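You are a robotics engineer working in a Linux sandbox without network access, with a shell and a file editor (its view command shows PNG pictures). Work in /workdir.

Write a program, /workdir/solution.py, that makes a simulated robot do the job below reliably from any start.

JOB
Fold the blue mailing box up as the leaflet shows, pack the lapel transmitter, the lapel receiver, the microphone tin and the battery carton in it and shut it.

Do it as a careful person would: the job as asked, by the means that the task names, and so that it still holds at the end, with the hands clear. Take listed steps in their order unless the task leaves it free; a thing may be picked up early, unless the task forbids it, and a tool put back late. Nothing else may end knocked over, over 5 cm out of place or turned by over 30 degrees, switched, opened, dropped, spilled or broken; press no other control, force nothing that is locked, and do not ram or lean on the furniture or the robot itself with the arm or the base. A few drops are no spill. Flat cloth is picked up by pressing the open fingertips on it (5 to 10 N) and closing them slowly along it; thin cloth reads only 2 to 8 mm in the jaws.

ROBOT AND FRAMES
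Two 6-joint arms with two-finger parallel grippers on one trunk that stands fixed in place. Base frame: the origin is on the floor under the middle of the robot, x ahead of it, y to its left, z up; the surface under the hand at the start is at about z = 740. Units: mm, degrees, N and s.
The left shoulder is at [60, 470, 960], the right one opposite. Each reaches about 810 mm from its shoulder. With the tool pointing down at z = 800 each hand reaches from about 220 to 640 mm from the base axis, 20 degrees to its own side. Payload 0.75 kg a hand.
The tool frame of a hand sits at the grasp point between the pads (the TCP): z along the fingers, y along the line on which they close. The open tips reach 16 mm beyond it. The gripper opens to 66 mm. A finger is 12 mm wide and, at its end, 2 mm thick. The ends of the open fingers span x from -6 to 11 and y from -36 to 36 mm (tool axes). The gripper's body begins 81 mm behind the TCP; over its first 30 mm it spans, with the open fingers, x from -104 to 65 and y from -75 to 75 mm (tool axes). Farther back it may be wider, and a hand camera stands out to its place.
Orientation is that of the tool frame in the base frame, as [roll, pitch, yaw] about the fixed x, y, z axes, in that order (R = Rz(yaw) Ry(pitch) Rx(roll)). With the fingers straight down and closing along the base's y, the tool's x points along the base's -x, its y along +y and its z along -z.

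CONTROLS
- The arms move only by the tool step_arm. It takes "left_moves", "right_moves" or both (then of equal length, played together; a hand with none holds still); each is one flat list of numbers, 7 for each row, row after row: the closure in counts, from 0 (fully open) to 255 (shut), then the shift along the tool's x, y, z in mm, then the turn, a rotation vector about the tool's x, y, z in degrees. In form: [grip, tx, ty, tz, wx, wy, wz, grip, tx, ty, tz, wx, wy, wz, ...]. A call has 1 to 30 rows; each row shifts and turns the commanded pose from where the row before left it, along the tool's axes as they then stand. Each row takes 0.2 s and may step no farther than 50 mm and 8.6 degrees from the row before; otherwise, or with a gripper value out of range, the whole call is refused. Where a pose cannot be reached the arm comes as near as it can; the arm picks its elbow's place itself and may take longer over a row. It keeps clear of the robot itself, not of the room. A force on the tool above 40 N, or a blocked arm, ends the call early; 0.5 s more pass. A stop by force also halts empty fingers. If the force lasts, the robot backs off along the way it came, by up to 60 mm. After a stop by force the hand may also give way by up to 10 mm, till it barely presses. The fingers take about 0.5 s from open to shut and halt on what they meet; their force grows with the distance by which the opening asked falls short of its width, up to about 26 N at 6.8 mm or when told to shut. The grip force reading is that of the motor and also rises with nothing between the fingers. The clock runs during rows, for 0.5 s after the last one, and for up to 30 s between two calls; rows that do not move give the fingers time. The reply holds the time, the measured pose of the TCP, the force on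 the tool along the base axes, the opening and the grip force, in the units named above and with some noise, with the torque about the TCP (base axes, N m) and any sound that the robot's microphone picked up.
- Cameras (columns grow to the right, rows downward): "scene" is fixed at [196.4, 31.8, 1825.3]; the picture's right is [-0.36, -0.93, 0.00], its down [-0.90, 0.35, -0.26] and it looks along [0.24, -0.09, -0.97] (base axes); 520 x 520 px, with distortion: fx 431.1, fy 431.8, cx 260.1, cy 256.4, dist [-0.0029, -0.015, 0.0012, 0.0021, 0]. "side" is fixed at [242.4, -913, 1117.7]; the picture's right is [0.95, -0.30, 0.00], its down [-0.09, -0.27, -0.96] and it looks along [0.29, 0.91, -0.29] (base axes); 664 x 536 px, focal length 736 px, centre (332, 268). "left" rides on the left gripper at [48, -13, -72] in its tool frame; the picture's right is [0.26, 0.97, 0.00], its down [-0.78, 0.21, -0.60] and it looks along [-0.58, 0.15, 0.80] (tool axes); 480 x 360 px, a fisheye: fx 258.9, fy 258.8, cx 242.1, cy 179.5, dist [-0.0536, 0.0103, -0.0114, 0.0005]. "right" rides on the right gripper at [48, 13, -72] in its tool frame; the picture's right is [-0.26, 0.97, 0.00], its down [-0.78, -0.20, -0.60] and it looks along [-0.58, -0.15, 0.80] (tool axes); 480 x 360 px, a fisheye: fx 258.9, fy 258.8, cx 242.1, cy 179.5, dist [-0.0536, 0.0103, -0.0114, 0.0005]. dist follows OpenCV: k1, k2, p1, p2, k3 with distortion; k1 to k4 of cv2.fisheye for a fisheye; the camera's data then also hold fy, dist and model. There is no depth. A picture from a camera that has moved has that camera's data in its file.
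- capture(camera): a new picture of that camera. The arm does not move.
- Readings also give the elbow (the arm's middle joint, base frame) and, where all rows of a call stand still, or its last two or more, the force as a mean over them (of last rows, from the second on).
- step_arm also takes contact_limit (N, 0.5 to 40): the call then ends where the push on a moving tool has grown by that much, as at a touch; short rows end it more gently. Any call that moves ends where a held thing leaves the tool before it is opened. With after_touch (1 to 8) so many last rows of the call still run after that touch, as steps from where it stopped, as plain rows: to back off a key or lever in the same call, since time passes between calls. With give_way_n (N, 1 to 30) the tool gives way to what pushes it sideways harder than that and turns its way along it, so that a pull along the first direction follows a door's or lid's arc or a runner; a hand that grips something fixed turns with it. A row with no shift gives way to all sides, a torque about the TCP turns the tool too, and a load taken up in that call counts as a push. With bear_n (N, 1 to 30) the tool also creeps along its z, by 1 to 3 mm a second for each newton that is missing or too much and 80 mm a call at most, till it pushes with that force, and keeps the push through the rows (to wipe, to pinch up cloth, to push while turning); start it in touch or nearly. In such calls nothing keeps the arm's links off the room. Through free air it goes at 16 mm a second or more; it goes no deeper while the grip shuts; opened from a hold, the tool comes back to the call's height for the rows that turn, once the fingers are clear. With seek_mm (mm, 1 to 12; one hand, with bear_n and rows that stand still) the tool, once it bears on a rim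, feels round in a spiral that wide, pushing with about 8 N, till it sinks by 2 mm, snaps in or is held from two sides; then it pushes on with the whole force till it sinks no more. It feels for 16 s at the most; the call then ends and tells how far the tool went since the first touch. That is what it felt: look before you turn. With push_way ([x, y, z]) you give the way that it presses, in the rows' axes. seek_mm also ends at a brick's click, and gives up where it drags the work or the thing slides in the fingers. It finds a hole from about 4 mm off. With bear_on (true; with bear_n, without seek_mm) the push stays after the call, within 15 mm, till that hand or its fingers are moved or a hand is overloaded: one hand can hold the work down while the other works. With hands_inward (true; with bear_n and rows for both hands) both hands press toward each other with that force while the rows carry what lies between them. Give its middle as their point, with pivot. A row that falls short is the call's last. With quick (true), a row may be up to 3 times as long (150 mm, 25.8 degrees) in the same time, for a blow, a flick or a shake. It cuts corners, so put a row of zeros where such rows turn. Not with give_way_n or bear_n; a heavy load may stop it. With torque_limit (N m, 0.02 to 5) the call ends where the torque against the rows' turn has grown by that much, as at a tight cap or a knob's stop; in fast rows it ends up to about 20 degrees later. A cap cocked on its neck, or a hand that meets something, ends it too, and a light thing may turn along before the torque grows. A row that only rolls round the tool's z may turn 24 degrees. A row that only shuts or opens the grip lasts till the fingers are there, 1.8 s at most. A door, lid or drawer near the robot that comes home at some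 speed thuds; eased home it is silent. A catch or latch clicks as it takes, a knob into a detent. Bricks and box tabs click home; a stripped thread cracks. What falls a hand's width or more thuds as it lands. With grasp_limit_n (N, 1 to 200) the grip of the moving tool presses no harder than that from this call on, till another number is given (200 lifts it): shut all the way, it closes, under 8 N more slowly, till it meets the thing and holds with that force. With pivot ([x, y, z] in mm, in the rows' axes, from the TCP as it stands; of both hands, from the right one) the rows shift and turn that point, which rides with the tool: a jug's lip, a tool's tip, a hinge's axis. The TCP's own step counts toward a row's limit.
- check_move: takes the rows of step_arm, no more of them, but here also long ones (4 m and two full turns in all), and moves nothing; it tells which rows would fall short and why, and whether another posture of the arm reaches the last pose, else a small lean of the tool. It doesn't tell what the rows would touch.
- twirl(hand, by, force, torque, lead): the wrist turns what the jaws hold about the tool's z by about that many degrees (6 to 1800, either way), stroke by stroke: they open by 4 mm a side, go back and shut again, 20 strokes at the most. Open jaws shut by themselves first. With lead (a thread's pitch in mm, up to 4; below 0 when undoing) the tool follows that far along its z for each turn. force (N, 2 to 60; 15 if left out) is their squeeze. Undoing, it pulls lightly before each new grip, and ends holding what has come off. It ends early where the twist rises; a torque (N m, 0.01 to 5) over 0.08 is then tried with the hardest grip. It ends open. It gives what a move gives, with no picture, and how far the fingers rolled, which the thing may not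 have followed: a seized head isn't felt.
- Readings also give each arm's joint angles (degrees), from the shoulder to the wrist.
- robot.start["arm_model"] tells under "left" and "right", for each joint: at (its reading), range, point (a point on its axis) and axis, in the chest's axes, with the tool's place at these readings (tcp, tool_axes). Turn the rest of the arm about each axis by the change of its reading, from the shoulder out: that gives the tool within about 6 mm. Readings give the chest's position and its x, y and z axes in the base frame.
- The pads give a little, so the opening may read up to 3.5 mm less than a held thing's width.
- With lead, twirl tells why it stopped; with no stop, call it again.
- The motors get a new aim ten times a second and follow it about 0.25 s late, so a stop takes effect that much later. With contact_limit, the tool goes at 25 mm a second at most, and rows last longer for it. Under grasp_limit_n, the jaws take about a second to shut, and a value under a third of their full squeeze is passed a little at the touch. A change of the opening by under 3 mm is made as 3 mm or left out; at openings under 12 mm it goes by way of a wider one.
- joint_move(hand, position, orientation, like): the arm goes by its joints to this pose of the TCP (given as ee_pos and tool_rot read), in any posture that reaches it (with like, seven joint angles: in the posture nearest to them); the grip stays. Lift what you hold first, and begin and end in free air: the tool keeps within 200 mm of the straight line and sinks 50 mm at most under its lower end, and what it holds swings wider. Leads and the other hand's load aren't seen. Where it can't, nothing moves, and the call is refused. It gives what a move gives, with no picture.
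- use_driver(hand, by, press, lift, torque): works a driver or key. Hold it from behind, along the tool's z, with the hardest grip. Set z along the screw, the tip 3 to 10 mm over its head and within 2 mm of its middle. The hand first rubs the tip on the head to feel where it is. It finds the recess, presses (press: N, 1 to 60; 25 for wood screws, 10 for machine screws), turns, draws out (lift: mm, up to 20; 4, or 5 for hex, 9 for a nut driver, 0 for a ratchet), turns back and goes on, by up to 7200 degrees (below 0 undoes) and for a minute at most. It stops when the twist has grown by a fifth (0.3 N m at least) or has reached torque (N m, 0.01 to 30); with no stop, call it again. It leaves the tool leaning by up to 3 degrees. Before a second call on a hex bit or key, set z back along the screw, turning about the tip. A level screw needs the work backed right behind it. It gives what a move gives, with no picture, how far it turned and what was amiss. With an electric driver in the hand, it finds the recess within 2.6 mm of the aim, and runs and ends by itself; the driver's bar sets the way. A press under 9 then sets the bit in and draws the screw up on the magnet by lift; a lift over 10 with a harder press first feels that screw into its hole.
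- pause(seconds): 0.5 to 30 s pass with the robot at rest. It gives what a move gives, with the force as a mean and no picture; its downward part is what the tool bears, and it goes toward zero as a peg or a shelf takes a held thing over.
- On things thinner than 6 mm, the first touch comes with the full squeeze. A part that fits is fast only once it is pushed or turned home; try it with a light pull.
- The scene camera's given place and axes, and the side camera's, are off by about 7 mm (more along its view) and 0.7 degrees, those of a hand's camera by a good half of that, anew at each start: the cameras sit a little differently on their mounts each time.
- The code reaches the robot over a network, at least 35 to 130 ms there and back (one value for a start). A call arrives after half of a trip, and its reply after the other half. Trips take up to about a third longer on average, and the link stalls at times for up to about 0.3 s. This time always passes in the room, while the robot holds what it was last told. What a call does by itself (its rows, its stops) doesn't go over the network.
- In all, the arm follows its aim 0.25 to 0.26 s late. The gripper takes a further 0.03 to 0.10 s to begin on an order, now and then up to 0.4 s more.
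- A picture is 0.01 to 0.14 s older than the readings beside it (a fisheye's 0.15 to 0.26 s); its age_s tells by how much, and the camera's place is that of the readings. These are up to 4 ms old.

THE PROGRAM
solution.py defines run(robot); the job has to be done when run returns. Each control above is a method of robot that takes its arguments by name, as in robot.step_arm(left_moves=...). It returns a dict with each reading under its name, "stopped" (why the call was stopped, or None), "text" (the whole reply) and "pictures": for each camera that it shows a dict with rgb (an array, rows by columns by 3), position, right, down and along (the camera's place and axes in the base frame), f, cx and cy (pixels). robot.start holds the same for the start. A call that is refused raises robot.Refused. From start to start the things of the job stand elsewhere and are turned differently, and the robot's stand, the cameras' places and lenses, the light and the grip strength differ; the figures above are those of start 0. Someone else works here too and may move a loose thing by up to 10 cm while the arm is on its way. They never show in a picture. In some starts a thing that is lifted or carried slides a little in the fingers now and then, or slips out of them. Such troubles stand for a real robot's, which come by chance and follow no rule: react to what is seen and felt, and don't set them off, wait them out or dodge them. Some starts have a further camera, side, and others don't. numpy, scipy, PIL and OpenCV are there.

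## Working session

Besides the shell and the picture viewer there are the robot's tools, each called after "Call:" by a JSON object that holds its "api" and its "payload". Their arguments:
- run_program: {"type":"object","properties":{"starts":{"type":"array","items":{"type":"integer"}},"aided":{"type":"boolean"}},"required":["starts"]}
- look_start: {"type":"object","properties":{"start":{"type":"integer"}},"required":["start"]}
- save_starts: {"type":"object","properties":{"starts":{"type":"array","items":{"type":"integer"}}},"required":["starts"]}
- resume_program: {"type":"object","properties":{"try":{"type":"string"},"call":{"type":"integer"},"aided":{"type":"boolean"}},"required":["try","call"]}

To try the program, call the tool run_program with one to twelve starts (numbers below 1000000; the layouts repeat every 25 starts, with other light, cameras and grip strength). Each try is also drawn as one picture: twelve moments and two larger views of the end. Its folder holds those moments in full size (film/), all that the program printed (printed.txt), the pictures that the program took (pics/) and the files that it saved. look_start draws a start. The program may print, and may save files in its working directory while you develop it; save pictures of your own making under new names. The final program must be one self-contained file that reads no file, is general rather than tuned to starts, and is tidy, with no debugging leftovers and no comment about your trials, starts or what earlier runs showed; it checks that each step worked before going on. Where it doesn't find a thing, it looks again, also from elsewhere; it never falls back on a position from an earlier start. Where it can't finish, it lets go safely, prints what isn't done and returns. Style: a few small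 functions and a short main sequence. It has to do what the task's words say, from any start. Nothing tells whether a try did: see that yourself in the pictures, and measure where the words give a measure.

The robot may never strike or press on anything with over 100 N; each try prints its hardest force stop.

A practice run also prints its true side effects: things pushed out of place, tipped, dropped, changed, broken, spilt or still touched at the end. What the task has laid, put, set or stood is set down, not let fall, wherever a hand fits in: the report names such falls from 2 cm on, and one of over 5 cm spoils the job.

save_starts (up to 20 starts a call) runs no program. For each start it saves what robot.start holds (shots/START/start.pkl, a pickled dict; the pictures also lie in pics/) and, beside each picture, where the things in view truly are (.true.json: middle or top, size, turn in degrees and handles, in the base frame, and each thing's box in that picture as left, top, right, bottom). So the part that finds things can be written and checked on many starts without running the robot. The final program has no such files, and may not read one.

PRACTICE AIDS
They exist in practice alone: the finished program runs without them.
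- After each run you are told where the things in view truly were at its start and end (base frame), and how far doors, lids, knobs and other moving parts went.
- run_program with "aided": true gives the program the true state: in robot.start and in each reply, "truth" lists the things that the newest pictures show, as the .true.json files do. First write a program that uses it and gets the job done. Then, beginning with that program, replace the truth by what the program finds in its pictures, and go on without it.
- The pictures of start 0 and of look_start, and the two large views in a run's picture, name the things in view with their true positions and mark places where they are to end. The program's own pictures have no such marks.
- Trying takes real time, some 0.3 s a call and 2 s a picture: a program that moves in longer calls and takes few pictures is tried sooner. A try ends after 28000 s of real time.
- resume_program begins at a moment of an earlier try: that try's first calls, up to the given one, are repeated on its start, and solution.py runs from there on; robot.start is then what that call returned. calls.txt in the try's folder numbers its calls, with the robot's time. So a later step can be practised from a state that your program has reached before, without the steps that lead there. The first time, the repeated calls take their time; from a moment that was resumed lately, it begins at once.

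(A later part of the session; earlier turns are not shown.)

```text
truly, at the start (base frame, mm): blue mailing box middle [387.0, -3.0, 741.0], turned -12.0 degrees; lapel transmitter middle [470.0, -381.0, 750.0], turned 83.0 degrees; blue mailing box inside top [388.0, -1.0, 743.0], turned -12.0 degrees; lapel receiver middle [307.0, -387.0, 750.0], turned 83.0 degrees; microphone tin middle [625.0, 282.0, 749.0], turned -61.0 degrees; battery carton middle [307.0, 420.0, 748.0], turned 77.0 degrees; blue mailing box lid middle [432.0, 204.0, 741.0], turned to 0.0 degrees (shut 90.0, open 0.0); blue mailing box left lid wing middle [317.0, 232.0, 741.0], turned to 0.0 degrees (shut 90.0, open 0.0); blue mailing box back wall middle [410.0, 103.0, 741.0], turned to -0.0 degrees (shut 90.0, open 0.0); blue mailing box left back ear middle [285.0, 129.0, 741.0], turned to 0.0 degrees (shut 90.0, open 0.0); blue mailing box lid flap middle [452.0, 300.0, 741.0], turned to 0.0 degrees (shut 90.0, open 0.0); blue mailing box front wall middle [365.0, -109.0, 741.0], turned to -0.0 degrees (shut 90.0, open 0.0); blue mailing box wall top middle [358.0, -138.0, 741.0], turned to -0.0 degrees (shut 90.0, open 0.0); blue mailing box inner wall middle [352.0, -167.0, 741.0], turned to -0.0 degrees (shut 90.0, open 0.0); blue mailing box left front ear middle [240.0, -81.0, 741.0], turned to -0.0 degrees (shut 90.0, open 0.0); blue mailing box right lid wing middle [547.0, 182.0, 741.0], turned to 0.0 degrees (shut 90.0, open 0.0)
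truly, at the end (base frame, mm): blue mailing box middle [404.0, -13.0, 741.0], turned 1.0 degrees; lapel transmitter middle [440.0, -33.0, 753.0], turned 91.0 degrees; blue mailing box inside top [404.0, -11.0, 743.0], turned 1.0 degrees; lapel receiver middle [357.0, -37.0, 753.0], turned 93.0 degrees; microphone tin middle [441.0, 21.0, 752.0], turned -87.0 degrees; battery carton middle [358.0, 15.0, 751.0], turned 90.0 degrees; blue mailing box left front ear middle [334.0, -93.0, 768.0], turned to 89.6 degrees (shut 90.0, open 0.0); blue mailing box wall top middle [406.0, -92.0, 795.0], turned to 89.9 degrees (shut 90.0, open 0.0); blue mailing box front wall middle [406.0, -95.0, 768.0], turned to 89.5 degrees (shut 90.0, open 0.0); blue mailing box inner wall middle [406.0, -88.0, 768.0], turned to 89.3 degrees (shut 90.0, open 0.0); blue mailing box left back ear middle [331.0, 64.0, 768.0], turned to 89.5 degrees (shut 90.0, open 0.0); blue mailing box lid flap middle [406.0, -83.0, 767.0], turned to 85.5 degrees (shut 90.0, open 0.0)
truly, parts that move: blue mailing box lid turns from 90 (shut) to 0 (open) degrees: 0 at the start, -0.8 to 94.4 on the way, 94.3 at the end; blue mailing box left lid wing turns from 90 (shut) to 0 (open) degrees: 0 at the start, 0 to 146.8 on the way, 88.1 at the end; blue mailing box back wall turns from 90 (shut) to 0 (open) degrees: -0 at the start, -0.4 to 90.5 on the way, 88.1 at the end; blue mailing box left back ear turns from 90 (shut) to 0 (open) degrees: 0 at the start, -56.5 to 154.3 on the way, 89.5 at the end; blue mailing box lid flap turns from 90 (shut) to 0 (open) degrees: 0 at the start, 0 to 121.1 on the way, 85.5 at the end; blue mailing box front wall turns from 90 (shut) to 0 (open) degrees: -0 at the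 start, -1.4 to 90.5 on the way, 89.5 at the end; blue mailing box wall top turns from 90 (shut) to 0 (open) degrees: -0 at the start, -0.4 to 97.5 on the way, 89.9 at the end; blue mailing box inner wall turns from 90 (shut) to 0 (open) degrees: -0 at the start, -0.3 to 110.2 on the way, 89.3 at the end
Trying again: the front has not stayed folded.
Trying again: the lapel transmitter is not in the fingers.

start 171: the program ran to its end; ended at 1356 s after 668 calls; force stops 0; side effects: none; picture: runs/136_start171/film.png
truly, at the start (base frame, mm): blue mailing box middle [417.0, -70.0, 741.0], turned -10.0 degrees; lapel transmitter middle [544.0, -464.0, 750.0], turned -22.0 degrees; blue mailing box inside top [417.0, -69.0, 743.0], turned -10.0 degrees; lapel receiver middle [383.0, -479.0, 750.0], turned -144.0 degrees; microphone tin middle [646.0, 277.0, 749.0], turned -32.0 degrees; battery carton middle [352.0, 304.0, 748.0], turned 107.0 degrees; blue mailing box inner wall middle [387.0, -235.0, 741.0], turned to -0.0 degrees (shut 90.0, open 0.0); blue mailing box right front ear middle [523.0, -199.0, 741.0], turned to -0.0 degrees (shut 90.0, open 0.0); blue mailing box wall top middle [392.0, -206.0, 741.0], turned to -0.0 degrees (shut 90.0, open 0.0); blue mailing box front wall middle [397.0, -177.0, 741.0], turned to -0.0 degrees (shut 90.0, open 0.0); blue mailing box left back ear middle [310.0, 58.0, 741.0], turned to 0.0 degrees (shut 90.0, open 0.0); blue mailing box left side middle [291.0, -48.0, 741.0], turned to 0.0 degrees (shut 90.0, open 0.0); blue mailing box left lid wing middle [339.0, 162.0, 741.0], turned to 0.0 degrees (shut 90.0, open 0.0); blue mailing box back wall middle [436.0, 36.0, 741.0],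 turned to -0.0 degrees (shut 90.0, open 0.0); blue mailing box right side middle [543.0, -93.0, 741.0], turned to 0.0 degrees (shut 90.0, open 0.0); blue mailing box lid middle [454.0, 137.0, 741.0], turned to 0.0 degrees (shut 90.0, open 0.0)
truly, at the end (base frame, mm): blue mailing box middle [405.0, -12.0, 741.0], turned 2.0 degrees; lapel transmitter middle [451.0, -34.0, 753.0], turned -87.0 degrees; blue mailing box inside top [405.0, -11.0, 743.0], turned 2.0 degrees; lapel receiver middle [365.0, -38.0, 753.0], turned -87.0 degrees; microphone tin middle [440.0, 28.0, 752.0], turned -56.0 degrees; battery carton middle [358.0, 16.0, 751.0], turned 93.0 degrees; blue mailing box left front ear middle [336.0, -93.0, 768.0], turned to 89.6 degrees (shut 90.0, open 0.0); blue mailing box wall top middle [408.0, -91.0, 795.0], turned to 88.8 degrees (shut 90.0, open 0.0); blue mailing box front wall middle [409.0, -94.0, 768.0], turned to 89.5 degrees (shut 90.0, open 0.0); blue mailing box inner wall middle [408.0, -87.0, 769.0], turned to 90.4 degrees (shut 90.0, open 0.0); blue mailing box lid flap middle [408.0, -82.0, 766.0], turned to 85.3 degrees (shut 90.0, open 0.0)
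truly, parts that move: blue mailing box inner wall turns from 90 (shut) to 0 (open) degrees: -0 at the start, -0 to 110 on the way, 90.4 at the end; blue mailing box right front ear turns from 90 (shut) to 0 (open) degrees: -0 at the start, -67.7 to 149.3 on the way, 89.6 at the end; blue mailing box wall top turns from 90 (shut) to 0 (open) degrees: -0 at the start, -0 to 97.6 on the way, 88.8 at the end; blue mailing box front wall turns from 90 (shut) to 0 (open) degrees: -0 at the start, -0 to 90.5 on the way, 89.5 at the end; blue mailing box left back ear turns from 90 (shut) to 0 (open) degrees: 0 at the start, -58.9 to 154.4 on the way, 89.5 at the end; blue mailing box left side turns from 90 (shut) to 0 (open) degrees: 0 at the start, 0 to 154.9 on the way, 89.7 at the end; blue mailing box left lid wing turns from 90 (shut) to 0 (open) degrees: 0 at the start, 0 to 143 on the way, 88.1 at the end; blue mailing box back wall turns from 90 (shut) to 0 (open) degrees: -0 at the start, -0.1 to 90.5 on the way, 88.2 at the end
Trying again: the wing has not stayed folded.
Trying again: the wing has not stayed folded.

start 172: the program ran to its end; ended at 1307 s after 610 calls; force stops 0; side effects: none; picture: runs/136_start172/film.png
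truly, at the start (base frame, mm): blue mailing box middle [411.0, -74.0, 741.0], turned 25.0 degrees; lapel transmitter middle [605.0, -430.0, 750.0], turned 44.0 degrees; blue mailing box inside top [410.0, -73.0, 743.0], turned 25.0 degrees; lapel receiver middle [377.0, -322.0, 750.0], turned 25.0 degrees; microphone tin middle [400.0, 299.0, 749.0], turned 74.0 degrees; battery carton middle [596.0, 370.0, 748.0], turned -138.0 degrees; blue mailing box lid middle [321.0, 117.0, 741.0], turned to -0.0 degrees (shut 90.0, open 0.0); blue mailing box inner wall middle [482.0, -226.0, 741.0], turned to -0.0 degrees (shut 90.0, open 0.0); blue mailing box wall top middle [469.0, -200.0, 741.0], turned to -0.0 degrees (shut 90.0, open 0.0); blue mailing box front wall middle [456.0, -172.0, 741.0], turned to -0.0 degrees (shut 90.0, open 0.0); blue mailing box left front ear middle [340.0, -226.0, 741.0], turned to -0.0 degrees (shut 90.0, open 0.0); blue mailing box back wall middle [365.0, 24.0, 741.0], turned to -0.0 degrees (shut 90.0, open 0.0); blue mailing box lid flap middle [279.0, 206.0, 741.0], turned to 0.0 degrees (shut 90.0, open 0.0); blue mailing box right lid wing middle [426.0, 170.0, 741.0], turned to 0.0 degrees (shut 90.0, open 0.0); blue mailing box left lid wing middle [213.0, 70.0, 741.0], turned to 0.0 degrees (shut 90.0, open 0.0); blue mailing box right back ear middle [481.0, 77.0, 741.0], turned to 0.0 degrees (shut 90.0, open 0.0)
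truly, at the end (base frame, mm): blue mailing box middle [408.0, -9.0, 741.0], turned 2.0 degrees; lapel transmitter middle [447.0, -31.0, 753.0], turned 92.0 degrees; blue mailing box inside top [408.0, -8.0, 743.0], turned 2.0 degrees; lapel receiver middle [363.0, -36.0, 753.0], turned 91.0 degrees; microphone tin middle [447.0, 30.0, 752.0], turned 14.0 degrees; battery carton middle [363.0, 22.0, 751.0], turned -88.0 degrees; blue mailing box left front ear middle [339.0, -90.0, 768.0], turned to 89.6 degrees (shut 90.0, open 0.0); blue mailing box wall top middle [411.0, -88.0, 795.0], turned to 89.8 degrees (shut 90.0, open 0.0); blue mailing box front wall middle [411.0, -91.0, 768.0], turned to 89.5 degrees (shut 90.0, open 0.0); blue mailing box left back ear middle [333.0, 66.0, 768.0], turned to 89.5 degrees (shut 90.0, open 0.0); blue mailing box inner wall middle [411.0, -84.0, 768.0], turned to 89.4 degrees (shut 90.0, open 0.0)
truly, parts that move: blue mailing box lid turns from 90 (shut) to 0 (open) degrees: -0 at the start, -1 to 94.3 on the way, 94.2 at the end; blue mailing box inner wall turns from 90 (shut) to 0 (open) degrees: -0 at the start, -0 to 109.7 on the way, 89.4 at the end; blue mailing box wall top turns from 90 (shut) to 0 (open) degrees: -0 at the start, -0 to 97.4 on the way, 89.8 at the end; blue mailing box front wall turns from 90 (shut) to 0 (open) degrees: -0 at the start, -0 to 90.5 on the way, 89.5 at the end; blue mailing box left front ear turns from 90 (shut) to 0 (open) degrees: -0 at the start, -55.3 to 153.1 on the way, 89.6 at the end; blue mailing box back wall turns from 90 (shut) to 0 (open) degrees: -0 at the start, -0.1 to 90.5 on the way, 88.1 at the end; blue mailing box lid flap turns from 90 (shut) to 0 (open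) degrees: 0 at the start, 0 to 124.6 on the way, 85.6 at the end; blue mailing box right lid wing turns from 90 (shut) to 0 (open) degrees: 0 at the start, 0 to 160.7 on the way, 89 at the end

start 173: the program ran to its end; ended at 1282 s after 609 calls; force stops 1, the hardest at 40 N; side effects: none; picture: runs/136_start173/film.png
truly, at the start (base frame, mm): blue mailing box middle [487.0, 7.0, 741.0], turned -3.0 degrees; lapel transmitter middle [560.0, -352.0, 750.0], turned -130.0 degrees; blue mailing box inside top [487.0, 9.0, 743.0], turned -3.0 degrees; lapel receiver middle [291.0, -279.0, 750.0], turned -151.0 degrees; microphone tin middle [354.0, 395.0, 749.0], turned -131.0 degrees; battery carton middle [313.0, 298.0, 748.0], turned -9.0 degrees; blue mailing box left back ear middle [366.0, 122.0, 741.0], turned to 0.0 degrees (shut 90.0, open 0.0); blue mailing box left lid wing middle [383.0, 229.0, 741.0], turned to 0.0 degrees (shut 90.0, open 0.0); blue mailing box back wall middle [493.0, 115.0, 741.0], turned to -0.0 degrees (shut 90.0, open 0.0); blue mailing box lid middle [500.0, 218.0, 741.0], turned to 0.0 degrees (shut 90.0, open 0.0); blue mailing box left side middle [359.0, 15.0, 741.0], turned to 0.0 degrees (shut 90.0, open 0.0); blue mailing box left front ear middle [353.0, -92.0, 741.0], turned to -0.0 degrees (shut 90.0, open 0.0); blue mailing box lid flap middle [506.0, 316.0, 741.0], turned to 0.0 degrees (shut 90.0, open 0.0); blue mailing box wall top middle [478.0, -131.0, 741.0], turned to -0.0 degrees (shut 90.0, open 0.0); blue mailing box inner wall middle [477.0, -160.0, 741.0], turned to -0.0 degrees (shut 90.0, open 0.0); blue mailing box front wall middle [480.0, -101.0, 741.0], turned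 to -0.0 degrees (shut 90.0, open 0.0)
truly, at the end (base frame, mm): blue mailing box middle [410.0, -19.0, 741.0], turned 1.0 degrees; lapel transmitter middle [451.0, -41.0, 753.0], turned -90.0 degrees; blue mailing box inside top [410.0, -18.0, 743.0], turned 1.0 degrees; lapel receiver middle [362.0, -47.0, 753.0], turned 92.0 degrees; microphone tin middle [447.0, 21.0, 752.0], turned 160.0 degrees; battery carton middle [362.0, 10.0, 751.0], turned 90.0 degrees; blue mailing box left front ear middle [339.0, -100.0, 768.0], turned to 89.6 degrees (shut 90.0, open 0.0); blue mailing box wall top middle [412.0, -98.0, 795.0], turned to 89.6 degrees (shut 90.0, open 0.0); blue mailing box front wall middle [412.0, -101.0, 768.0], turned to 89.5 degrees (shut 90.0, open 0.0); blue mailing box inner wall middle [411.0, -94.0, 768.0], turned to 89.6 degrees (shut 90.0, open 0.0); blue mailing box left back ear middle [335.0, 57.0, 768.0], turned to 89.5 degrees (shut 90.0, open 0.0)
truly, parts that move: blue mailing box left back ear turns from 90 (shut) to 0 (open) degrees: 0 at the start, -50.1 to 151.9 on the way, 89.5 at the end; blue mailing box left lid wing turns from 90 (shut) to 0 (open) degrees: 0 at the start, 0 to 149.8 on the way, 88.3 at the end; blue mailing box back wall turns from 90 (shut) to 0 (open) degrees: -0 at the start, -0.2 to 90.5 on the way, 88 at the end; blue mailing box lid turns from 90 (shut) to 0 (open) degrees: 0 at the start, -1.2 to 94.7 on the way, 94.7 at the end; blue mailing box left side turns from 90 (shut) to 0 (open) degrees: 0 at the start, 0 to 152.4 on the way, 89.8 at the end; blue mailing box left front ear turns from 90 (shut) to 0 (open) degrees: -0 at the start, -50.2 to 150.8 on the way, 89.6 at the end; blue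 mailing box lid flap turns from 90 (shut) to 0 (open) degrees: 0 at the start, 0 to 119.5 on the way, 85.1 at the end; blue mailing box wall top turns from 90 (shut) to 0 (open) degrees: -0 at the start, -0 to 97.2 on the way, 89.6 at the end

start 174: the program ran to its end; ended at 1185 s after 570 calls; force stops 0; side effects: none; picture: runs/136_start174/film.png
truly, at the start (base frame, mm): blue mailing box middle [420.0, -53.0, 741.0], turned 5.0 degrees; lapel transmitter middle [496.0, -461.0, 750.0], turned -166.0 degrees; blue mailing box inside top [420.0, -52.0, 743.0], turned 5.0 degrees; lapel receiver middle [406.0, -351.0, 750.0], turned -98.0 degrees; microphone tin middle [652.0, 244.0, 749.0], turned 166.0 degrees; battery carton middle [534.0, 273.0, 748.0], turned -36.0 degrees; blue mailing box inner wall middle [434.0, -220.0, 741.0], turned to -0.0 degrees (shut 90.0, open 0.0); blue mailing box wall top middle [432.0, -191.0, 741.0], turned to -0.0 degrees (shut 90.0, open 0.0); blue mailing box front wall middle [429.0, -161.0, 741.0], turned to -0.0 degrees (shut 90.0, open 0.0); blue mailing box left lid wing middle [285.0, 151.0, 741.0], turned to 0.0 degrees (shut 90.0, open 0.0); blue mailing box right front ear middle [557.0, -150.0, 741.0], turned to -0.0 degrees (shut 90.0, open 0.0); blue mailing box lid middle [402.0, 157.0, 741.0], turned to 0.0 degrees (shut 90.0, open 0.0); blue mailing box left back ear middle [283.0, 43.0, 741.0], turned to 0.0 degrees (shut 90.0, open 0.0); blue mailing box back wall middle [411.0, 55.0, 741.0], turned to -0.0 degrees (shut 90.0, open 0.0); blue mailing box left front ear middle [301.0, -171.0, 741.0], turned to -0.0 degrees (shut 90.0, open 0.0); blue mailing box lid flap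 middle [394.0, 255.0, 741.0], turned to 0.0 degrees (shut 90.0, open 0.0)
truly, at the end (base frame, mm): blue mailing box middle [405.0, -9.0, 741.0], turned 2.0 degrees; lapel transmitter middle [448.0, -31.0, 753.0], turned -89.0 degrees; blue mailing box inside top [405.0, -7.0, 743.0], turned 2.0 degrees; lapel receiver middle [366.0, -36.0, 753.0], turned -89.0 degrees; microphone tin middle [442.0, 26.0, 752.0], turned 145.0 degrees; battery carton middle [360.0, 19.0, 751.0], turned -87.0 degrees; blue mailing box left front ear middle [335.0, -90.0, 768.0], turned to 89.6 degrees (shut 90.0, open 0.0); blue mailing box wall top middle [407.0, -88.0, 795.0], turned to 89.4 degrees (shut 90.0, open 0.0); blue mailing box front wall middle [407.0, -91.0, 768.0], turned to 89.5 degrees (shut 90.0, open 0.0); blue mailing box left back ear middle [330.0, 67.0, 768.0], turned to 89.5 degrees (shut 90.0, open 0.0); blue mailing box inner wall middle [407.0, -84.0, 769.0], turned to 89.8 degrees (shut 90.0, open 0.0)
truly, parts that move: blue mailing box inner wall turns from 90 (shut) to 0 (open) degrees: -0 at the start, -0 to 109.7 on the way, 89.8 at the end; blue mailing box wall top turns from 90 (shut) to 0 (open) degrees: -0 at the start, -0 to 97.7 on the way, 89.4 at the end; blue mailing box front wall turns from 90 (shut) to 0 (open) degrees: -0 at the start, -0 to 90.5 on the way, 89.5 at the end; blue mailing box left lid wing turns from 90 (shut) to 0 (open) degrees: 0 at the start, 0 to 148.3 on the way, 88.1 at the end; blue mailing box right front ear turns from 90 (shut) to 0 (open) degrees: -0 at the start, -66.6 to 149.7 on the way, 89.6 at the end; blue mailing box lid turns from 90 (shut) to 0 (open) degrees: 0 at the start, -1.1 to 94.6 on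 the way, 94.4 at the end; blue mailing box left back ear turns from 90 (shut) to 0 (open) degrees: 0 at the start, -50.9 to 153 on the way, 89.5 at the end; blue mailing box back wall turns from 90 (shut) to 0 (open) degrees: -0 at the start, -0.2 to 90.5 on the way, 87.7 at the end

start 175: the program ran to its end; ended at 1273 s after 622 calls; force stops 0; side effects: none; picture: runs/136_start175/film.png
truly, at the start (base frame, mm): blue mailing box middle [452.0, -38.0, 741.0], turned 27.0 degrees; lapel transmitter middle [674.0, -376.0, 750.0], turned 16.0 degrees; blue mailing box inside top [451.0, -36.0, 743.0], turned 27.0 degrees; lapel receiver middle [312.0, -278.0, 750.0], turned 162.0 degrees; microphone tin middle [365.0, 353.0, 749.0], turned 36.0 degrees; battery carton middle [714.0, 270.0, 748.0], turned -85.0 degrees; blue mailing box lid middle [355.0, 150.0, 741.0], turned to -0.0 degrees (shut 90.0, open 0.0); blue mailing box left lid wing middle [249.0, 99.0, 741.0], turned to 0.0 degrees (shut 90.0, open 0.0); blue mailing box back wall middle [402.0, 58.0, 741.0], turned to -0.0 degrees (shut 90.0, open 0.0); blue mailing box lid flap middle [310.0, 237.0, 741.0], turned to 0.0 degrees (shut 90.0, open 0.0); blue mailing box left back ear middle [288.0, -1.0, 741.0], turned to 0.0 degrees (shut 90.0, open 0.0); blue mailing box right lid wing middle [458.0, 207.0, 741.0], turned to 0.0 degrees (shut 90.0, open 0.0); blue mailing box left side middle [338.0, -97.0, 741.0], turned to 0.0 degrees (shut 90.0, open 0.0); blue mailing box left front ear middle [387.0, -192.0, 741.0], turned to -0.0 degrees (shut 90.0, open 0.0); blue mailing box right back ear middle [516.0, 116.0, 741.0], turned to 0.0 degrees (shut 90.0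, open 0.0); blue mailing box front wall middle [501.0, -134.0, 741.0], turned to -0.0 degrees (shut 90.0, open 0.0)
truly, at the end (base frame, mm): blue mailing box middle [405.0, -12.0, 741.0], turned 2.0 degrees; lapel transmitter middle [444.0, -35.0, 753.0], turned 91.0 degrees; blue mailing box inside top [405.0, -10.0, 743.0], turned 2.0 degrees; lapel receiver middle [361.0, -39.0, 753.0], turned 93.0 degrees; microphone tin middle [444.0, 24.0, 752.0], turned -28.0 degrees; battery carton middle [362.0, 15.0, 751.0], turned -88.0 degrees; blue mailing box left front ear middle [336.0, -94.0, 768.0], turned to 89.6 degrees (shut 90.0, open 0.0); blue mailing box wall top middle [408.0, -91.0, 794.0], turned to 90.7 degrees (shut 90.0, open 0.0); blue mailing box front wall middle [408.0, -94.0, 768.0], turned to 89.5 degrees (shut 90.0, open 0.0); blue mailing box inner wall middle [408.0, -87.0, 768.0], turned to 88.6 degrees (shut 90.0, open 0.0); blue mailing box left back ear middle [329.0, 63.0, 768.0], turned to 89.5 degrees (shut 90.0, open 0.0)
truly, parts that move: blue mailing box lid turns from 90 (shut) to 0 (open) degrees: -0 at the start, -0.9 to 94.7 on the way, 94.5 at the end; blue mailing box left lid wing turns from 90 (shut) to 0 (open) degrees: 0 at the start, 0 to 150.5 on the way, 89.1 at the end; blue mailing box back wall turns from 90 (shut) to 0 (open) degrees: -0 at the start, -0.1 to 90.5 on the way, 87.8 at the end; blue mailing box lid flap turns from 90 (shut) to 0 (open) degrees: 0 at the start, 0 to 121.9 on the way, 85.2 at the end; blue mailing box left back ear turns from 90 (shut) to 0 (open) degrees: 0 at the start, -56 to 152.3 on the way, 89.5 at the end; blue mailing box right lid wing turns from 90 (shut) to 0 (open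) degrees: 0 at the start, 0 to 156.8 on the way, 88.1 at the end; blue mailing box left side turns from 90 (shut) to 0 (open) degrees: 0 at the start, 0 to 154 on the way, 89.8 at the end; blue mailing box left front ear turns from 90 (shut) to 0 (open) degrees: -0 at the start, -56 to 153.4 on the way, 89.6 at the end
Trying again: the microphone tin is not in the fingers.

start 176: the program ran to its end; ended at 1219 s after 569 calls; force stops 1, the hardest at 40 N; side effects: none; picture: runs/136_start176/film.png
truly, at the start (base frame, mm): blue mailing box middle [389.0, -156.0, 741.0], turned -3.0 degrees; lapel transmitter middle [559.0, -528.0, 750.0], turned -101.0 degrees; blue mailing box inside top [390.0, -155.0, 743.0], turned -3.0 degrees; lapel receiver middle [445.0, -467.0, 750.0], turned 23.0 degrees; microphone tin middle [399.0, 285.0, 749.0], turned -160.0 degrees; battery carton middle [274.0, 321.0, 748.0], turned 98.0 degrees; blue mailing box inner wall middle [380.0, -324.0, 741.0], turned to -0.0 degrees (shut 90.0, open 0.0); blue mailing box wall top middle [382.0, -294.0, 741.0], turned to -0.0 degrees (shut 90.0, open 0.0); blue mailing box front wall middle [384.0, -265.0, 741.0], turned to -0.0 degrees (shut 90.0, open 0.0); blue mailing box right front ear middle [511.0, -271.0, 741.0], turned to -0.0 degrees (shut 90.0, open 0.0); blue mailing box left lid wing middle [284.0, 64.0, 741.0], turned to 0.0 degrees (shut 90.0, open 0.0); blue mailing box left front ear middle [256.0, -257.0, 741.0], turned to -0.0 degrees (shut 90.0, open 0.0); blue mailing box left back ear middle [267.0, -42.0, 741.0], turned to 0.0 degrees (shut 90.0, open 0.0); blue mailing box right side middle [517.0, -163.0, 741.0], turned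 to 0.0 degrees (shut 90.0, open 0.0); blue mailing box lid middle [401.0, 55.0, 741.0], turned to 0.0 degrees (shut 90.0, open 0.0); blue mailing box back wall middle [395.0, -48.0, 741.0], turned to -0.0 degrees (shut 90.0, open 0.0)
truly, at the end (base frame, mm): blue mailing box middle [403.0, -10.0, 741.0], turned 1.0 degrees; lapel transmitter middle [449.0, -32.0, 753.0], turned -89.0 degrees; blue mailing box inside top [403.0, -8.0, 743.0], turned 1.0 degrees; lapel receiver middle [354.0, -34.0, 753.0], turned 91.0 degrees; microphone tin middle [440.0, 29.0, 752.0], turned 145.0 degrees; battery carton middle [354.0, 19.0, 751.0], turned 92.0 degrees; blue mailing box left front ear middle [332.0, -90.0, 768.0], turned to 89.6 degrees (shut 90.0, open 0.0); blue mailing box wall top middle [405.0, -88.0, 795.0], turned to 89.6 degrees (shut 90.0, open 0.0); blue mailing box front wall middle [405.0, -92.0, 768.0], turned to 89.5 degrees (shut 90.0, open 0.0); blue mailing box inner wall middle [405.0, -85.0, 768.0], turned to 89.6 degrees (shut 90.0, open 0.0); blue mailing box left back ear middle [329.0, 67.0, 768.0], turned to 89.5 degrees (shut 90.0, open 0.0); blue mailing box lid flap middle [405.0, -80.0, 767.0], turned to 85.5 degrees (shut 90.0, open 0.0)
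truly, parts that move: blue mailing box inner wall turns from 90 (shut) to 0 (open) degrees: -0 at the start, -0 to 110.5 on the way, 89.6 at the end; blue mailing box wall top turns from 90 (shut) to 0 (open) degrees: -0 at the start, -0 to 97.5 on the way, 89.6 at the end; blue mailing box front wall turns from 90 (shut) to 0 (open) degrees: -0 at the start, -0 to 90.5 on the way, 89.5 at the end; blue mailing box right front ear turns from 90 (shut) to 0 (open) degrees: -0 at the start, -68 to 149.9 on the way, 89.6 at the end; blue mailing box left lid wing turns from 90 (shut) to 0 (open) degrees: 0 at the start, 0 to 149.4 on the way, 88.3 at the end; blue mailing box left front ear turns from 90 (shut) to 0 (open) degrees: -0 at the start, -56.1 to 150.2 on the way, 89.6 at the end; blue mailing box left back ear turns from 90 (shut) to 0 (open) degrees: 0 at the start, -56.1 to 151.5 on the way, 89.5 at the end; blue mailing box right side turns from 90 (shut) to 0 (open) degrees: 0 at the start, 0 to 157.9 on the way, 89.7 at the end

start 177: the program ran to its end; ended at 1229 s after 596 calls; force stops 1, the hardest at 40 N; side effects: none; picture: runs/136_start177/film.png
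truly, at the start (base frame, mm): blue mailing box middle [450.0, 103.0, 741.0], turned 3.0 degrees; lapel transmitter middle [385.0, -352.0, 750.0], turned 41.0 degrees; blue mailing box inside top [450.0, 105.0, 743.0], turned 3.0 degrees; lapel receiver middle [537.0, -336.0, 750.0], turned -178.0 degrees; microphone tin middle [277.0, 434.0, 749.0], turned 39.0 degrees; battery carton middle [424.0, 505.0, 748.0], turned 158.0 degrees; blue mailing box back wall middle [443.0, 212.0, 741.0], turned to -0.0 degrees (shut 90.0, open 0.0); blue mailing box lid middle [437.0, 314.0, 741.0], turned to 0.0 degrees (shut 90.0, open 0.0); blue mailing box left lid wing middle [320.0, 311.0, 741.0], turned to 0.0 degrees (shut 90.0, open 0.0); blue mailing box left back ear middle [316.0, 203.0, 741.0], turned to 0.0 degrees (shut 90.0, open 0.0); blue mailing box right lid wing middle [554.0, 325.0, 741.0], turned to 0.0 degrees (shut 90.0, open 0.0); blue mailing box right back ear middle [571.0, 218.0, 741.0], turned to 0.0 degrees (shut 90.0, open 0.0); blue mailing box lid flap middle [431.0, 413.0, 741.0], turned to 0.0 degrees (shut 90.0, open 0.0); blue mailing box left side middle [322.0, 96.0, 741.0], turned to 0.0 degrees (shut 90.0, open 0.0); blue mailing box right side middle [578.0, 111.0, 741.0], turned to 0.0 degrees (shut 90.0, open 0.0); blue mailing box left front ear middle [329.0, -12.0, 741.0], turned to -0.0 degrees (shut 90.0, open 0.0)
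truly, at the end (base frame, mm): blue mailing box middle [403.0, -16.0, 741.0], turned 1.0 degrees; lapel transmitter middle [436.0, -38.0, 753.0], turned 91.0 degrees; blue mailing box inside top [403.0, -15.0, 743.0], turned 1.0 degrees; lapel receiver middle [355.0, -43.0, 753.0], turned 89.0 degrees; microphone tin middle [441.0, 20.0, 752.0], turned -44.0 degrees; battery carton middle [356.0, 12.0, 751.0], turned 93.0 degrees; blue mailing box left front ear middle [332.0, -96.0, 768.0], turned to 89.6 degrees (shut 90.0, open 0.0); blue mailing box wall top middle [404.0, -95.0, 795.0], turned to 89.5 degrees (shut 90.0, open 0.0); blue mailing box front wall middle [404.0, -98.0, 768.0], turned to 89.5 degrees (shut 90.0, open 0.0); blue mailing box inner wall middle [404.0, -91.0, 769.0], turned to 89.8 degrees (shut 90.0, open 0.0); blue mailing box left back ear middle [329.0, 61.0, 768.0], turned to 89.5 degrees (shut 90.0, open 0.0); blue mailing box lid flap middle [404.0, -87.0, 767.0], turned to 85.4 degrees (shut 90.0, open 0.0)
truly, parts that move: blue mailing box back wall turns from 90 (shut) to 0 (open) degrees: -0 at the start, -0.1 to 90.5 on the way, 87.7 at the end; blue mailing box lid turns from 90 (shut) to 0 (open) degrees: 0 at the start, -1.1 to 94.4 on the way, 94.3 at the end; blue mailing box left lid wing turns from 90 (shut) to 0 (open) degrees: 0 at the start, 0 to 150.2 on the way, 88.8 at the end; blue mailing box left back ear turns from 90 (shut) to 0 (open) degrees: 0 at the start, -57.1 to 151.5 on the way, 89.5 at the end; blue mailing box right lid wing turns from 90 (shut) to 0 (open) degrees: 0 at the start, 0 to 163.3 on the way, 90.3 at the end; blue mailing box right back ear turns from 90 (shut) to 0 (open) degrees: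 0 at the start, -69.4 to 150.2 on the way, 89.5 at the end; blue mailing box lid flap turns from 90 (shut) to 0 (open) degrees: 0 at the start, 0 to 123 on the way, 85.4 at the end; blue mailing box left side turns from 90 (shut) to 0 (open) degrees: 0 at the start, 0 to 154.4 on the way, 89.8 at the end
Trying again: the lapel transmitter is not in the fingers.

start 178: the program ran to its end; ended at 151 s after 87 calls; force stops 0; side effects: none; picture: runs/136_start178/film.png
truly, at the start (base frame, mm): blue mailing box middle [413.0, -109.0, 741.0], turned 7.0 degrees; lapel transmitter middle [642.0, -336.0, 750.0], turned -158.0 degrees; blue mailing box inside top [413.0, -107.0, 743.0], turned 7.0 degrees; lapel receiver middle [407.0, -406.0, 750.0], turned -148.0 degrees; microphone tin middle [526.0, 289.0, 749.0], turned 114.0 degrees; battery carton middle [354.0, 322.0, 748.0], turned 98.0 degrees; blue mailing box wall top middle [430.0, -246.0, 741.0], turned to -0.0 degrees (shut 90.0, open 0.0); blue mailing box inner wall middle [433.0, -275.0, 741.0], turned to -0.0 degrees (shut 90.0, open 0.0); blue mailing box front wall middle [426.0, -217.0, 741.0], turned to -0.0 degrees (shut 90.0, open 0.0); blue mailing box left front ear middle [299.0, -231.0, 741.0], turned to -0.0 degrees (shut 90.0, open 0.0); blue mailing box left lid wing middle [271.0, 90.0, 741.0], turned to 0.0 degrees (shut 90.0, open 0.0); blue mailing box left back ear middle [274.0, -17.0, 741.0], turned to 0.0 degrees (shut 90.0, open 0.0); blue mailing box right front ear middle [553.0, -201.0, 741.0], turned to -0.0 degrees (shut 90.0, open 0.0); blue mailing box lid middle [388.0, 101.0, 741.0], turned to 0.0 degrees (shut 90.0, open 0.0); blue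 mailing box left side middle [286.0, -124.0, 741.0], turned to 0.0 degrees (shut 90.0, open 0.0); blue mailing box back wall middle [401.0, -1.0, 741.0], turned to -0.0 degrees (shut 90.0, open 0.0)
truly, at the end (base frame, mm): blue mailing box middle [413.0, -109.0, 741.0], turned 7.0 degrees; lapel transmitter middle [707.0, -340.0, 750.0], turned -161.0 degrees; blue mailing box inside top [413.0, -107.0, 743.0], turned 7.0 degrees; lapel receiver middle [407.0, -406.0, 750.0], turned -148.0 degrees; microphone tin middle [526.0, 289.0, 749.0], turned 114.0 degrees; battery carton middle [354.0, 322.0, 748.0], turned 98.0 degrees; blue mailing box left front ear middle [299.0, -231.0, 741.0], turned to -0.0 degrees (shut 90.0, open 0.0); blue mailing box inner wall middle [433.0, -275.0, 741.0], turned to -0.0 degrees (shut 90.0, open 0.0); blue mailing box wall top middle [430.0, -246.0, 741.0], turned to -0.0 degrees (shut 90.0, open 0.0); blue mailing box lid flap middle [377.0, 199.0, 741.0], turned to 0.0 degrees (shut 90.0, open 0.0); blue mailing box front wall middle [426.0, -217.0, 741.0], turned to -0.0 degrees (shut 90.0, open 0.0); blue mailing box left side middle [286.0, -124.0, 741.0], turned to 0.0 degrees (shut 90.0, open 0.0); blue mailing box left lid wing middle [271.0, 90.0, 741.0], turned to 0.0 degrees (shut 90.0, open 0.0); blue mailing box lid middle [388.0, 101.0, 741.0], turned to 0.0 degrees (shut 90.0, open 0.0)
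truly, parts that move: blue mailing box wall top turns from 90 (shut) to 0 (open) degrees: -0 at the start, -0 to -0 on the way, -0 at the end; blue mailing box inner wall turns from 90 (shut) to 0 (open) degrees: -0 at the start, -0 to -0 on the way, -0 at the end; blue mailing box front wall turns from 90 (shut) to 0 (open) degrees: -0 at the start, -0 to -0 on the way, -0 at the end; blue mailing box left front ear turns from 90 (shut) to 0 (open) degrees: -0 at the start, -0 to -0 on the way, -0 at the end; blue mailing box left lid wing turns from 90 (shut) to 0 (open) degrees: 0 at the start, 0 to 0 on the way, 0 at the end; blue mailing box left back ear turns from 90 (shut) to 0 (open) degrees: 0 at the start, 0 to 0 on the way, 0 at the end; blue mailing box right front ear turns from 90 (shut) to 0 (open) degrees: -0 at the start, -0 to -0 on the way, -0 at the end; blue mailing box lid turns from 90 (shut) to 0 (open) degrees: 0 at the start, 0 to 0 on the way, 0 at the end
Trying again: a finger has come down on the lapel transmitter.
Trying again: the lapel transmitter is out of reach.
Trying again: the lapel transmitter is out of reach.
Trying again: the lapel transmitter is out of reach.
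Trying again: the lapel transmitter is out of reach.
Stopped: the lapel transmitter is out of reach. Not done: make room for folding, survey the work place, raise the sides, turn the ears in, roll the front wall in and lock its tabs, fold the back wall up, fold the lid's wings, fold the lid's flap, set the box ready for packing, pack the lapel transmitter, pack the lapel receiver, pack the microphone tin, pack the battery carton, shut the lid.
```

```bash
cd /workdir; ls runs | tail -15; ls runs/136_start178 runs/136_start178/pics | head -80; cat runs/136_start178/printed.txt
```

```text
133_start159
134_start159
135_start162
136_start167
136_start168
136_start169
136_start170
136_start171
136_start172
136_start173
136_start174
136_start175
136_start176
136_start177
136_start178
runs/136_start178:
calls.txt
film
film.png
pics
printed.txt
solution.py

runs/136_start178/pics:
000_left.json
000_left.png
000_right.json
000_right.png
000_scene.json
000_scene.png
000_side.json
000_side.png
005_scene.json
005_scene.png
006_scene.json
006_scene.png
008_left.json
008_left.png
011_left.json
011_left.png
013_left.json
013_left.png
016_left.json
016_left.png
018_left.json
018_left.png
021_left.json
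021_left.png
026_right.json
026_right.png
029_right.json
029_right.png
031_right.json
031_right.png
034_right.json
034_right.png
036_right.json
036_right.png
039_right.json
039_right.png
043_scene.json
043_scene.png
048_scene.json
048_scene.png
049_scene.json
049_scene.png
051_right.json
051_right.png
057_right.json
057_right.png
067_scene.json
067_scene.png
075_scene.json
075_scene.png
083_scene.json
083_scene.png
091_scene.json
091_scene.png
099_scene.json
099_scene.png
Trying again: a finger has come down on the lapel transmitter.
Trying again: the lapel transmitter is out of reach.
Trying again: the lapel transmitter is out of reach.
Trying again: the lapel transmitter is out of reach.
Trying again: the lapel transmitter is out of reach.
Stopped: the lapel transmitter is out of reach. Not done: make room for folding, survey the work place, raise the sides, turn the ears in, roll the front wall in and lock its tabs, fold the back wall up, fold the lid's wings, fold the lid's flap, set the box ready for packing, pack the lapel transmitter, pack the lapel receiver, pack the microphone tin, pack the battery carton, shut the lid.
```

```bash
cd /workdir; cat dev/p4_items.py
```

```text
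# ---------------------------------------------------------------- the things to pack

class Item:
    """A thing to pack: its size, the shares of the colours that mark it, how well a blob has to match it, and its
    berth, counted from the middle of the box's inside. A place is x, y and the heading of its length."""

    def __init__(self, name, length, width, colours, least_score, berth):
        self.name, self.length, self.width, self.round = name, length, width, length == width
        self.colours, self.least_score, self.berth = colours, least_score, berth
        self.place, self.taken = None, []

    def berth_in(self, box):
        x, y, heading = self.berth
        return np.r_[apply(flat_pose(*box.place), (x, y + 3 * box.mirror, 0))[:2], heading + box.place[2]]

    def outline(self, heading, lean=np.zeros(2)):
        """The outline around its middle, seen with its top displaced against its foot by lean."""
        turns = np.linspace(0, 2 * np.pi, 24)
        corners = np.c_[np.cos(turns), np.sin(turns)] if self.round else np.array(rectangle(-1, 1, -1, 1))
        face = corners * (self.length / 2, self.width / 2) @ rot(UP, heading)[:2, :2].T
        return cv2.convexHull(np.float32(np.r_[face - lean / 2, face + lean / 2]))[:, 0]


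ITEM_HEIGHT = 19.0


def microphone_set():
    return [Item('lapel transmitter', 64, 46, {'black': 0.25, 'green': 0.06}, 0.55, (45, -25, 0)),
            Item('lapel receiver', 64, 46, {'grey': 0.35, 'green': 0.06}, 0.55, (-40, -25, 0)),
            Item('microphone tin', 49, 49, {'red': 0.45}, 0.4, (42, 35, -90)),
            Item('battery carton', 54, 31, {'yellow': 0.3}, 0.4, (-40, 30, 0))]


def match_item(view, item, headings, lean):
    """The best place for a blob of the item's shape and colours with free ground around it, and its score."""
    found, middle = [], np.zeros(2)
    thing = view.colour['thing'] * (1 - view.draw(item.taken))
    clutter = thing + 0.5 * (1 - view.colour['seen'])
    for heading in [0] if item.round else headings:
        outline = [item.outline(heading, lean)]
        body, gap, ring = (view.draw(outline, margin, middle) for margin in (0, 2, 10))
        scores = summed(thing, body) / body.sum() - (summed(clutter, ring) - summed(clutter, gap)) / (ring.sum() - gap.sum())
        for colour, least in item.colours.items():
            scores *= np.clip(summed(view.colour[colour], body) / body.sum() / least, 0.7 * (colour == 'green'), 1)
        score, place = view.peak(scores)
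        found.append((score, *place, heading))
    return max(found)[0], np.array(max(found)[1:])


def spot_item(pic, item, centre=(480, 0), span=(640, 1400)):
    """Looks for an item in a picture, and notes its place if it is there."""
    z = TABLE + ITEM_HEIGHT / 2
    _, place = match_item(TopView(pic, centre, span, 3.0, z), item, range(0, 180, 15), np.zeros(2))
    view = TopView(pic, place, (130, 130), 1.0, z)
    lean = (place[:2] - view.eye[:2]) * ITEM_HEIGHT / (view.eye[2] - z)
    score, place = match_item(view, item, place[2] + np.arange(-21, 22, 3), lean)
    if item.round:
        place[2] = bearing('left' if place[1] > 0 else 'right', place)
    if score > item.least_score:
        item.place = place
    return score > item.least_score


LOOKOUTS = ((250, 460), (390, 430), (510, 400), (270, 170), (410, 170))


def overlook(arms, hand, x, y):
    """A picture from an open hand, high over its side of the table."""
    arms.travel({hand: Mark(frame((x, y * SIDE[hand], 950), tool_axes(0, 85)), width=OPEN)}, rest=2)
    pic = look(arms, hand)
    park(arms, hand)
    return pic


def find_item(arms, item, items):
    """Looks for some items with the scene camera. If the place of the one that is wanted
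    is not known then, looks for it with each hand's camera, from place to place."""
    park(arms)
    pic = look(arms)
    for other in items:
        spot_item(pic, other)
    if item.place is not None:
        return
    for (x, y), hand in product(LOOKOUTS, HANDS):
        if spot_item(overlook(arms, hand, x, y), item):
            return
    raise Trouble('the %s is nowhere to be seen' % item.name)


STEEP = 80
OVER_ITEMS, OVER_WALLS = 32, 68
HOVER = frame((0, 0, -110))


def grip_pose(hand, place, slope, skew=0):
    """The tool's pose for an item at a place, with the fingers closing across its width."""
    outward = bearing(hand, place)
    axes = tool_axes(outward + wrap(2 * (place[2] - outward)) / 2 + skew, slope)
    return frame(np.r_[place[:2], TABLE + 12] - axes @ (3.5, 0, 9), axes)


def awkwardness(hand, T):
    """How near a grip comes to the end of the arm's reach, to a straight or
    over-bent wrist, to the robot's stand and to the things at the back."""
    (q, spare), (over, spare_over) = joints_for(hand, T), joints_for(hand, T @ HOVER)
    body = apply(T, BODY)
    if min(spare, spare_over) < 20 or q[1] > 66 or np.any((body[:, 0] < 195) & (body[:, 2] < 850)):
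        return np.inf
    if min(q[4], over[4]) < 14 or over[4] > 108 or abs(q[3] - over[3]) > 25 or abs(q[5]) > 155:
        return np.inf
    return 3 * max(0, q[1] - 58) + max(0, body[:, 0].max() - max(620, T[0, 3] + 40))


def plan_grip(item):
    """The hand, slope and skew for the steepest and squarest grip that comes easily."""
    cost, *way = min((abs(STEEP - slope) + abs(skew) + awkwardness(hand, grip_pose(hand, item.place, slope, skew))
                      - 0.05 * SIDE[hand] * item.place[1], hand, slope, skew)
                     for hand in HANDS for slope in range(50, 111, 10) for skew in (0, 12, -12, 24, -24))
    if cost == np.inf:
        raise Trouble('the %s is out of reach' % item.name)
    return way


def hover_over(arms, item):
    """Brings a hand over the item, and follows it with that hand's camera if it has been moved."""
    for _ in range(3):
        hand, slope, skew = plan_grip(item)
        park(arms, *(h for h in HANDS if h != hand))
        expected = grip_pose(hand, item.place, slope, skew)
        arms.travel({hand: Mark(expected @ HOVER, width=OPEN)}, rest=2)
        if not spot_item(look(arms, hand), item, item.place, (330, 330)):
            break
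        T = grip_pose(hand, item.place, slope, skew)
        if np.abs(untwist(inverse(expected) @ T)).max() < 15:
            return hand, slope, T
    item.place = None
    raise Trouble('the %s is not where it was seen' % item.name)


def check_held(arms, hand, item):
    if not 12 < arms.width(hand) < item.width + 8:
        raise Trouble('the %s is not in the fingers' % item.name)


def lower(arms, hand, T):
    """Lowers what the hand holds until it stands. Tells whether that is as low as it was meant to."""
    arms.move({hand: [Mark(frame(6 * UP) @ T), Mark(T, -2 * UP)]}, step=14, rest=2)
    return arms.lag(hand)[2] < 13


def leave(arms, hand, T):
    arms.move({hand: Mark(T, width=min(OPEN, arms.width(hand) + 11))}, rest=2, grasp_limit_n=200)
    arms.move({hand: Mark(T @ HOVER)}, step=20, rest=2)


def carry(arms, item, goal, height, floor=0.0, gap=20):
    """Takes an item to a goal, no higher than need be, and sees that it stands there."""
    hand, slope, start = hover_over(arms, item)
    end = frame(floor * UP) @ grip_pose(hand, goal, slope)
    if joints_for(hand, end)[1] < 12:
        raise Trouble('the %s cannot be carried from where it lies' % item.name)
    arms.move({hand: [Mark(start @ frame((0, 0, -back)), width=min(OPEN, item.width + gap)) for back in (70, 25, 0)]}, step=14, rest=1)
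    if arms.lag(hand)[2] > 7:
        raise Trouble('a finger has come down on the %s' % item.name)
    arms.move({hand: Mark(start, width=0)}, rest=6, grasp_limit_n=20)
    item.place = None
    check_held(arms, hand, item)
    try:
        arms.travel({hand: Mark(frame(height * UP) @ end)}, clear=start[2, 3] + height, rest=1)
        check_held(arms, hand, item)
        if not lower(arms, hand, end):
            raise Trouble('something lies where the %s is to go' % item.name)
    except Trouble:
        if arms.width(hand) > 12:
            arms.travel({hand: Mark(frame(height * UP) @ start)}, clear=start[2, 3] + height)
            lower(arms, hand, start)
            leave(arms, hand, start)
        raise
    leave(arms, hand, end)
    arms.move({hand: Mark(end @ HOVER, width=OPEN)}, rest=2)
    if not spot_item(look(arms, hand), item, goal, (200, 200)) or np.linalg.norm(item.place[:2] - goal[:2]) > 20:
        raise Trouble('the %s is not where it was put' % item.name)


def in_the_way(item, box):
    """Whether an item lies where the box is worked on, or where the grip for packing it doesn't come easily."""
    x, y, _ = item.place
    return (x < 650 and -385 < y * box.mirror < 410) or plan_grip(item)[1] != STEEP


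def room_around(pics, item, centre):
    """A function that tells how far around a spot these pictures show nothing but bare table and the item."""
    views = [TopView(pic, centre, (440, 340), 2.0) for pic in pics]
    own = views[0].draw([item.place[:2] + item.outline(item.place[2])], 14)
    bare = np.max([own] + [view.colour['wood'] for view in views], axis=0) > 0.5
    room = 2.0 * cv2.distanceTransform(cv2.medianBlur(np.uint8(bare), 7), cv2.DIST_L2, 3)
    return lambda spot: room[tuple(((spot[:2] - views[0].corner) / 2.0).astype(int))]


def set_aside(arms, item, height):
    """Moves an item to a free spot at its end of the table, from where a steep grip comes easily."""
    hand, slope, skew = plan_grip(item)
    posture = joints_for(hand, grip_pose(hand, item.place, slope, skew))[0]
    room = room_around((look(arms), overlook(arms, hand, *LOOKOUTS[0])), item, (450, 490 * SIDE[hand]))

    def cost(spot):
        T = grip_pose(hand, spot, slope)
        effort = np.abs(joints_for(hand, T)[0] - posture).sum() + abs(spot[0] - 420) + abs(spot[1])
        return 20 * max(0, 68 - room(spot)) + effort + awkwardness(hand, T) + awkwardness(hand, grip_pose(hand, spot, STEEP))
    spots = np.array(list(product(range(370, 531, 20), SIDE[hand] * np.array([440, 470, 500, 530]), (0, 40, -40))), float)
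    spots = [spot for spot in spots if room(spot) > 44]
    if not spots:
        raise Trouble('there is no room for the %s beside the box' % item.name)
    carry(arms, item, min(spots, key=cost), height)


def clear_away(arms, box, item, items):
    find_item(arms, item, items)
    if in_the_way(item, box):
        set_aside(arms, item, OVER_ITEMS)
    park(arms)


def inside(box, item):
    x, y, _ = apply(inverse(box.pose()), np.r_[item.place[:2], TABLE])
    return abs(x) < 80 and abs(y) < 55


def nudge(arms, box, item, shift):
    """Slides an item along with the shut fingertips pressed on its top. On the lid, the other hand holds the box."""
    hand, _, T = hover_over(arms, item)
    spot = np.r_[item.place[:2], TABLE + ITEM_HEIGHT] + unit(shift) * item.width / 5
    top = frame(spot - T[:3, :3] @ TIPS, T[:3, :3])
    if hand == box.lid_hand:
        press_rim(arms, box)
    for height in range(48, -1, -6):
        arms.move({hand: Mark(frame(height * UP) @ top, width=0)}, step=10)
        if arms.lag(hand)[2] > 5:
            break
    start = arms.here(hand).pose
    arms.move({hand: [Mark(start, -7 * UP), Mark(frame(shift) @ start, 4 * unit(shift) - 7 * UP)]}, step=6, rest=1)
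    item.place[:2] += shift[:2]
    retreat(arms)


def work_free(arms, box, item):
    """Makes room for the fingers around an item that has fallen close to a standing panel."""
    for _ in range(3):
        edges = apply(box.pose(), edge_points(box.folds)[0])
        gap = min(item.place[:2] - edges[edges[:, 2] > TABLE + 30, :2], key=np.linalg.norm)
        if inside(box, item) or np.linalg.norm(gap) > item.width / 2 + 30:
            return
        nudge(arms, box, item, np.r_[unit(gap) * (item.width / 2 + 50) - gap, 0])
        find_item(arms, item, [item])
        locate(arms, box)


def pack(arms, box, item, items):
    packed, loose = items[:items.index(item)], items[items.index(item):]
    bring_between_hands(arms, box, slack=2)
    item.taken = [other.berth_in(box)[:2] + other.outline(other.berth_in(box)[2]) for other in packed]
    find_item(arms, item, loose)
    work_free(arms, box, item)
    if plan_grip(item)[1] != STEEP:
        set_aside(arms, item, OVER_WALLS)
    carry(arms, item, item.berth_in(box), OVER_WALLS, floor=CARD - 1, gap=12 if inside(box, item) else 20)
    park(arms)
```

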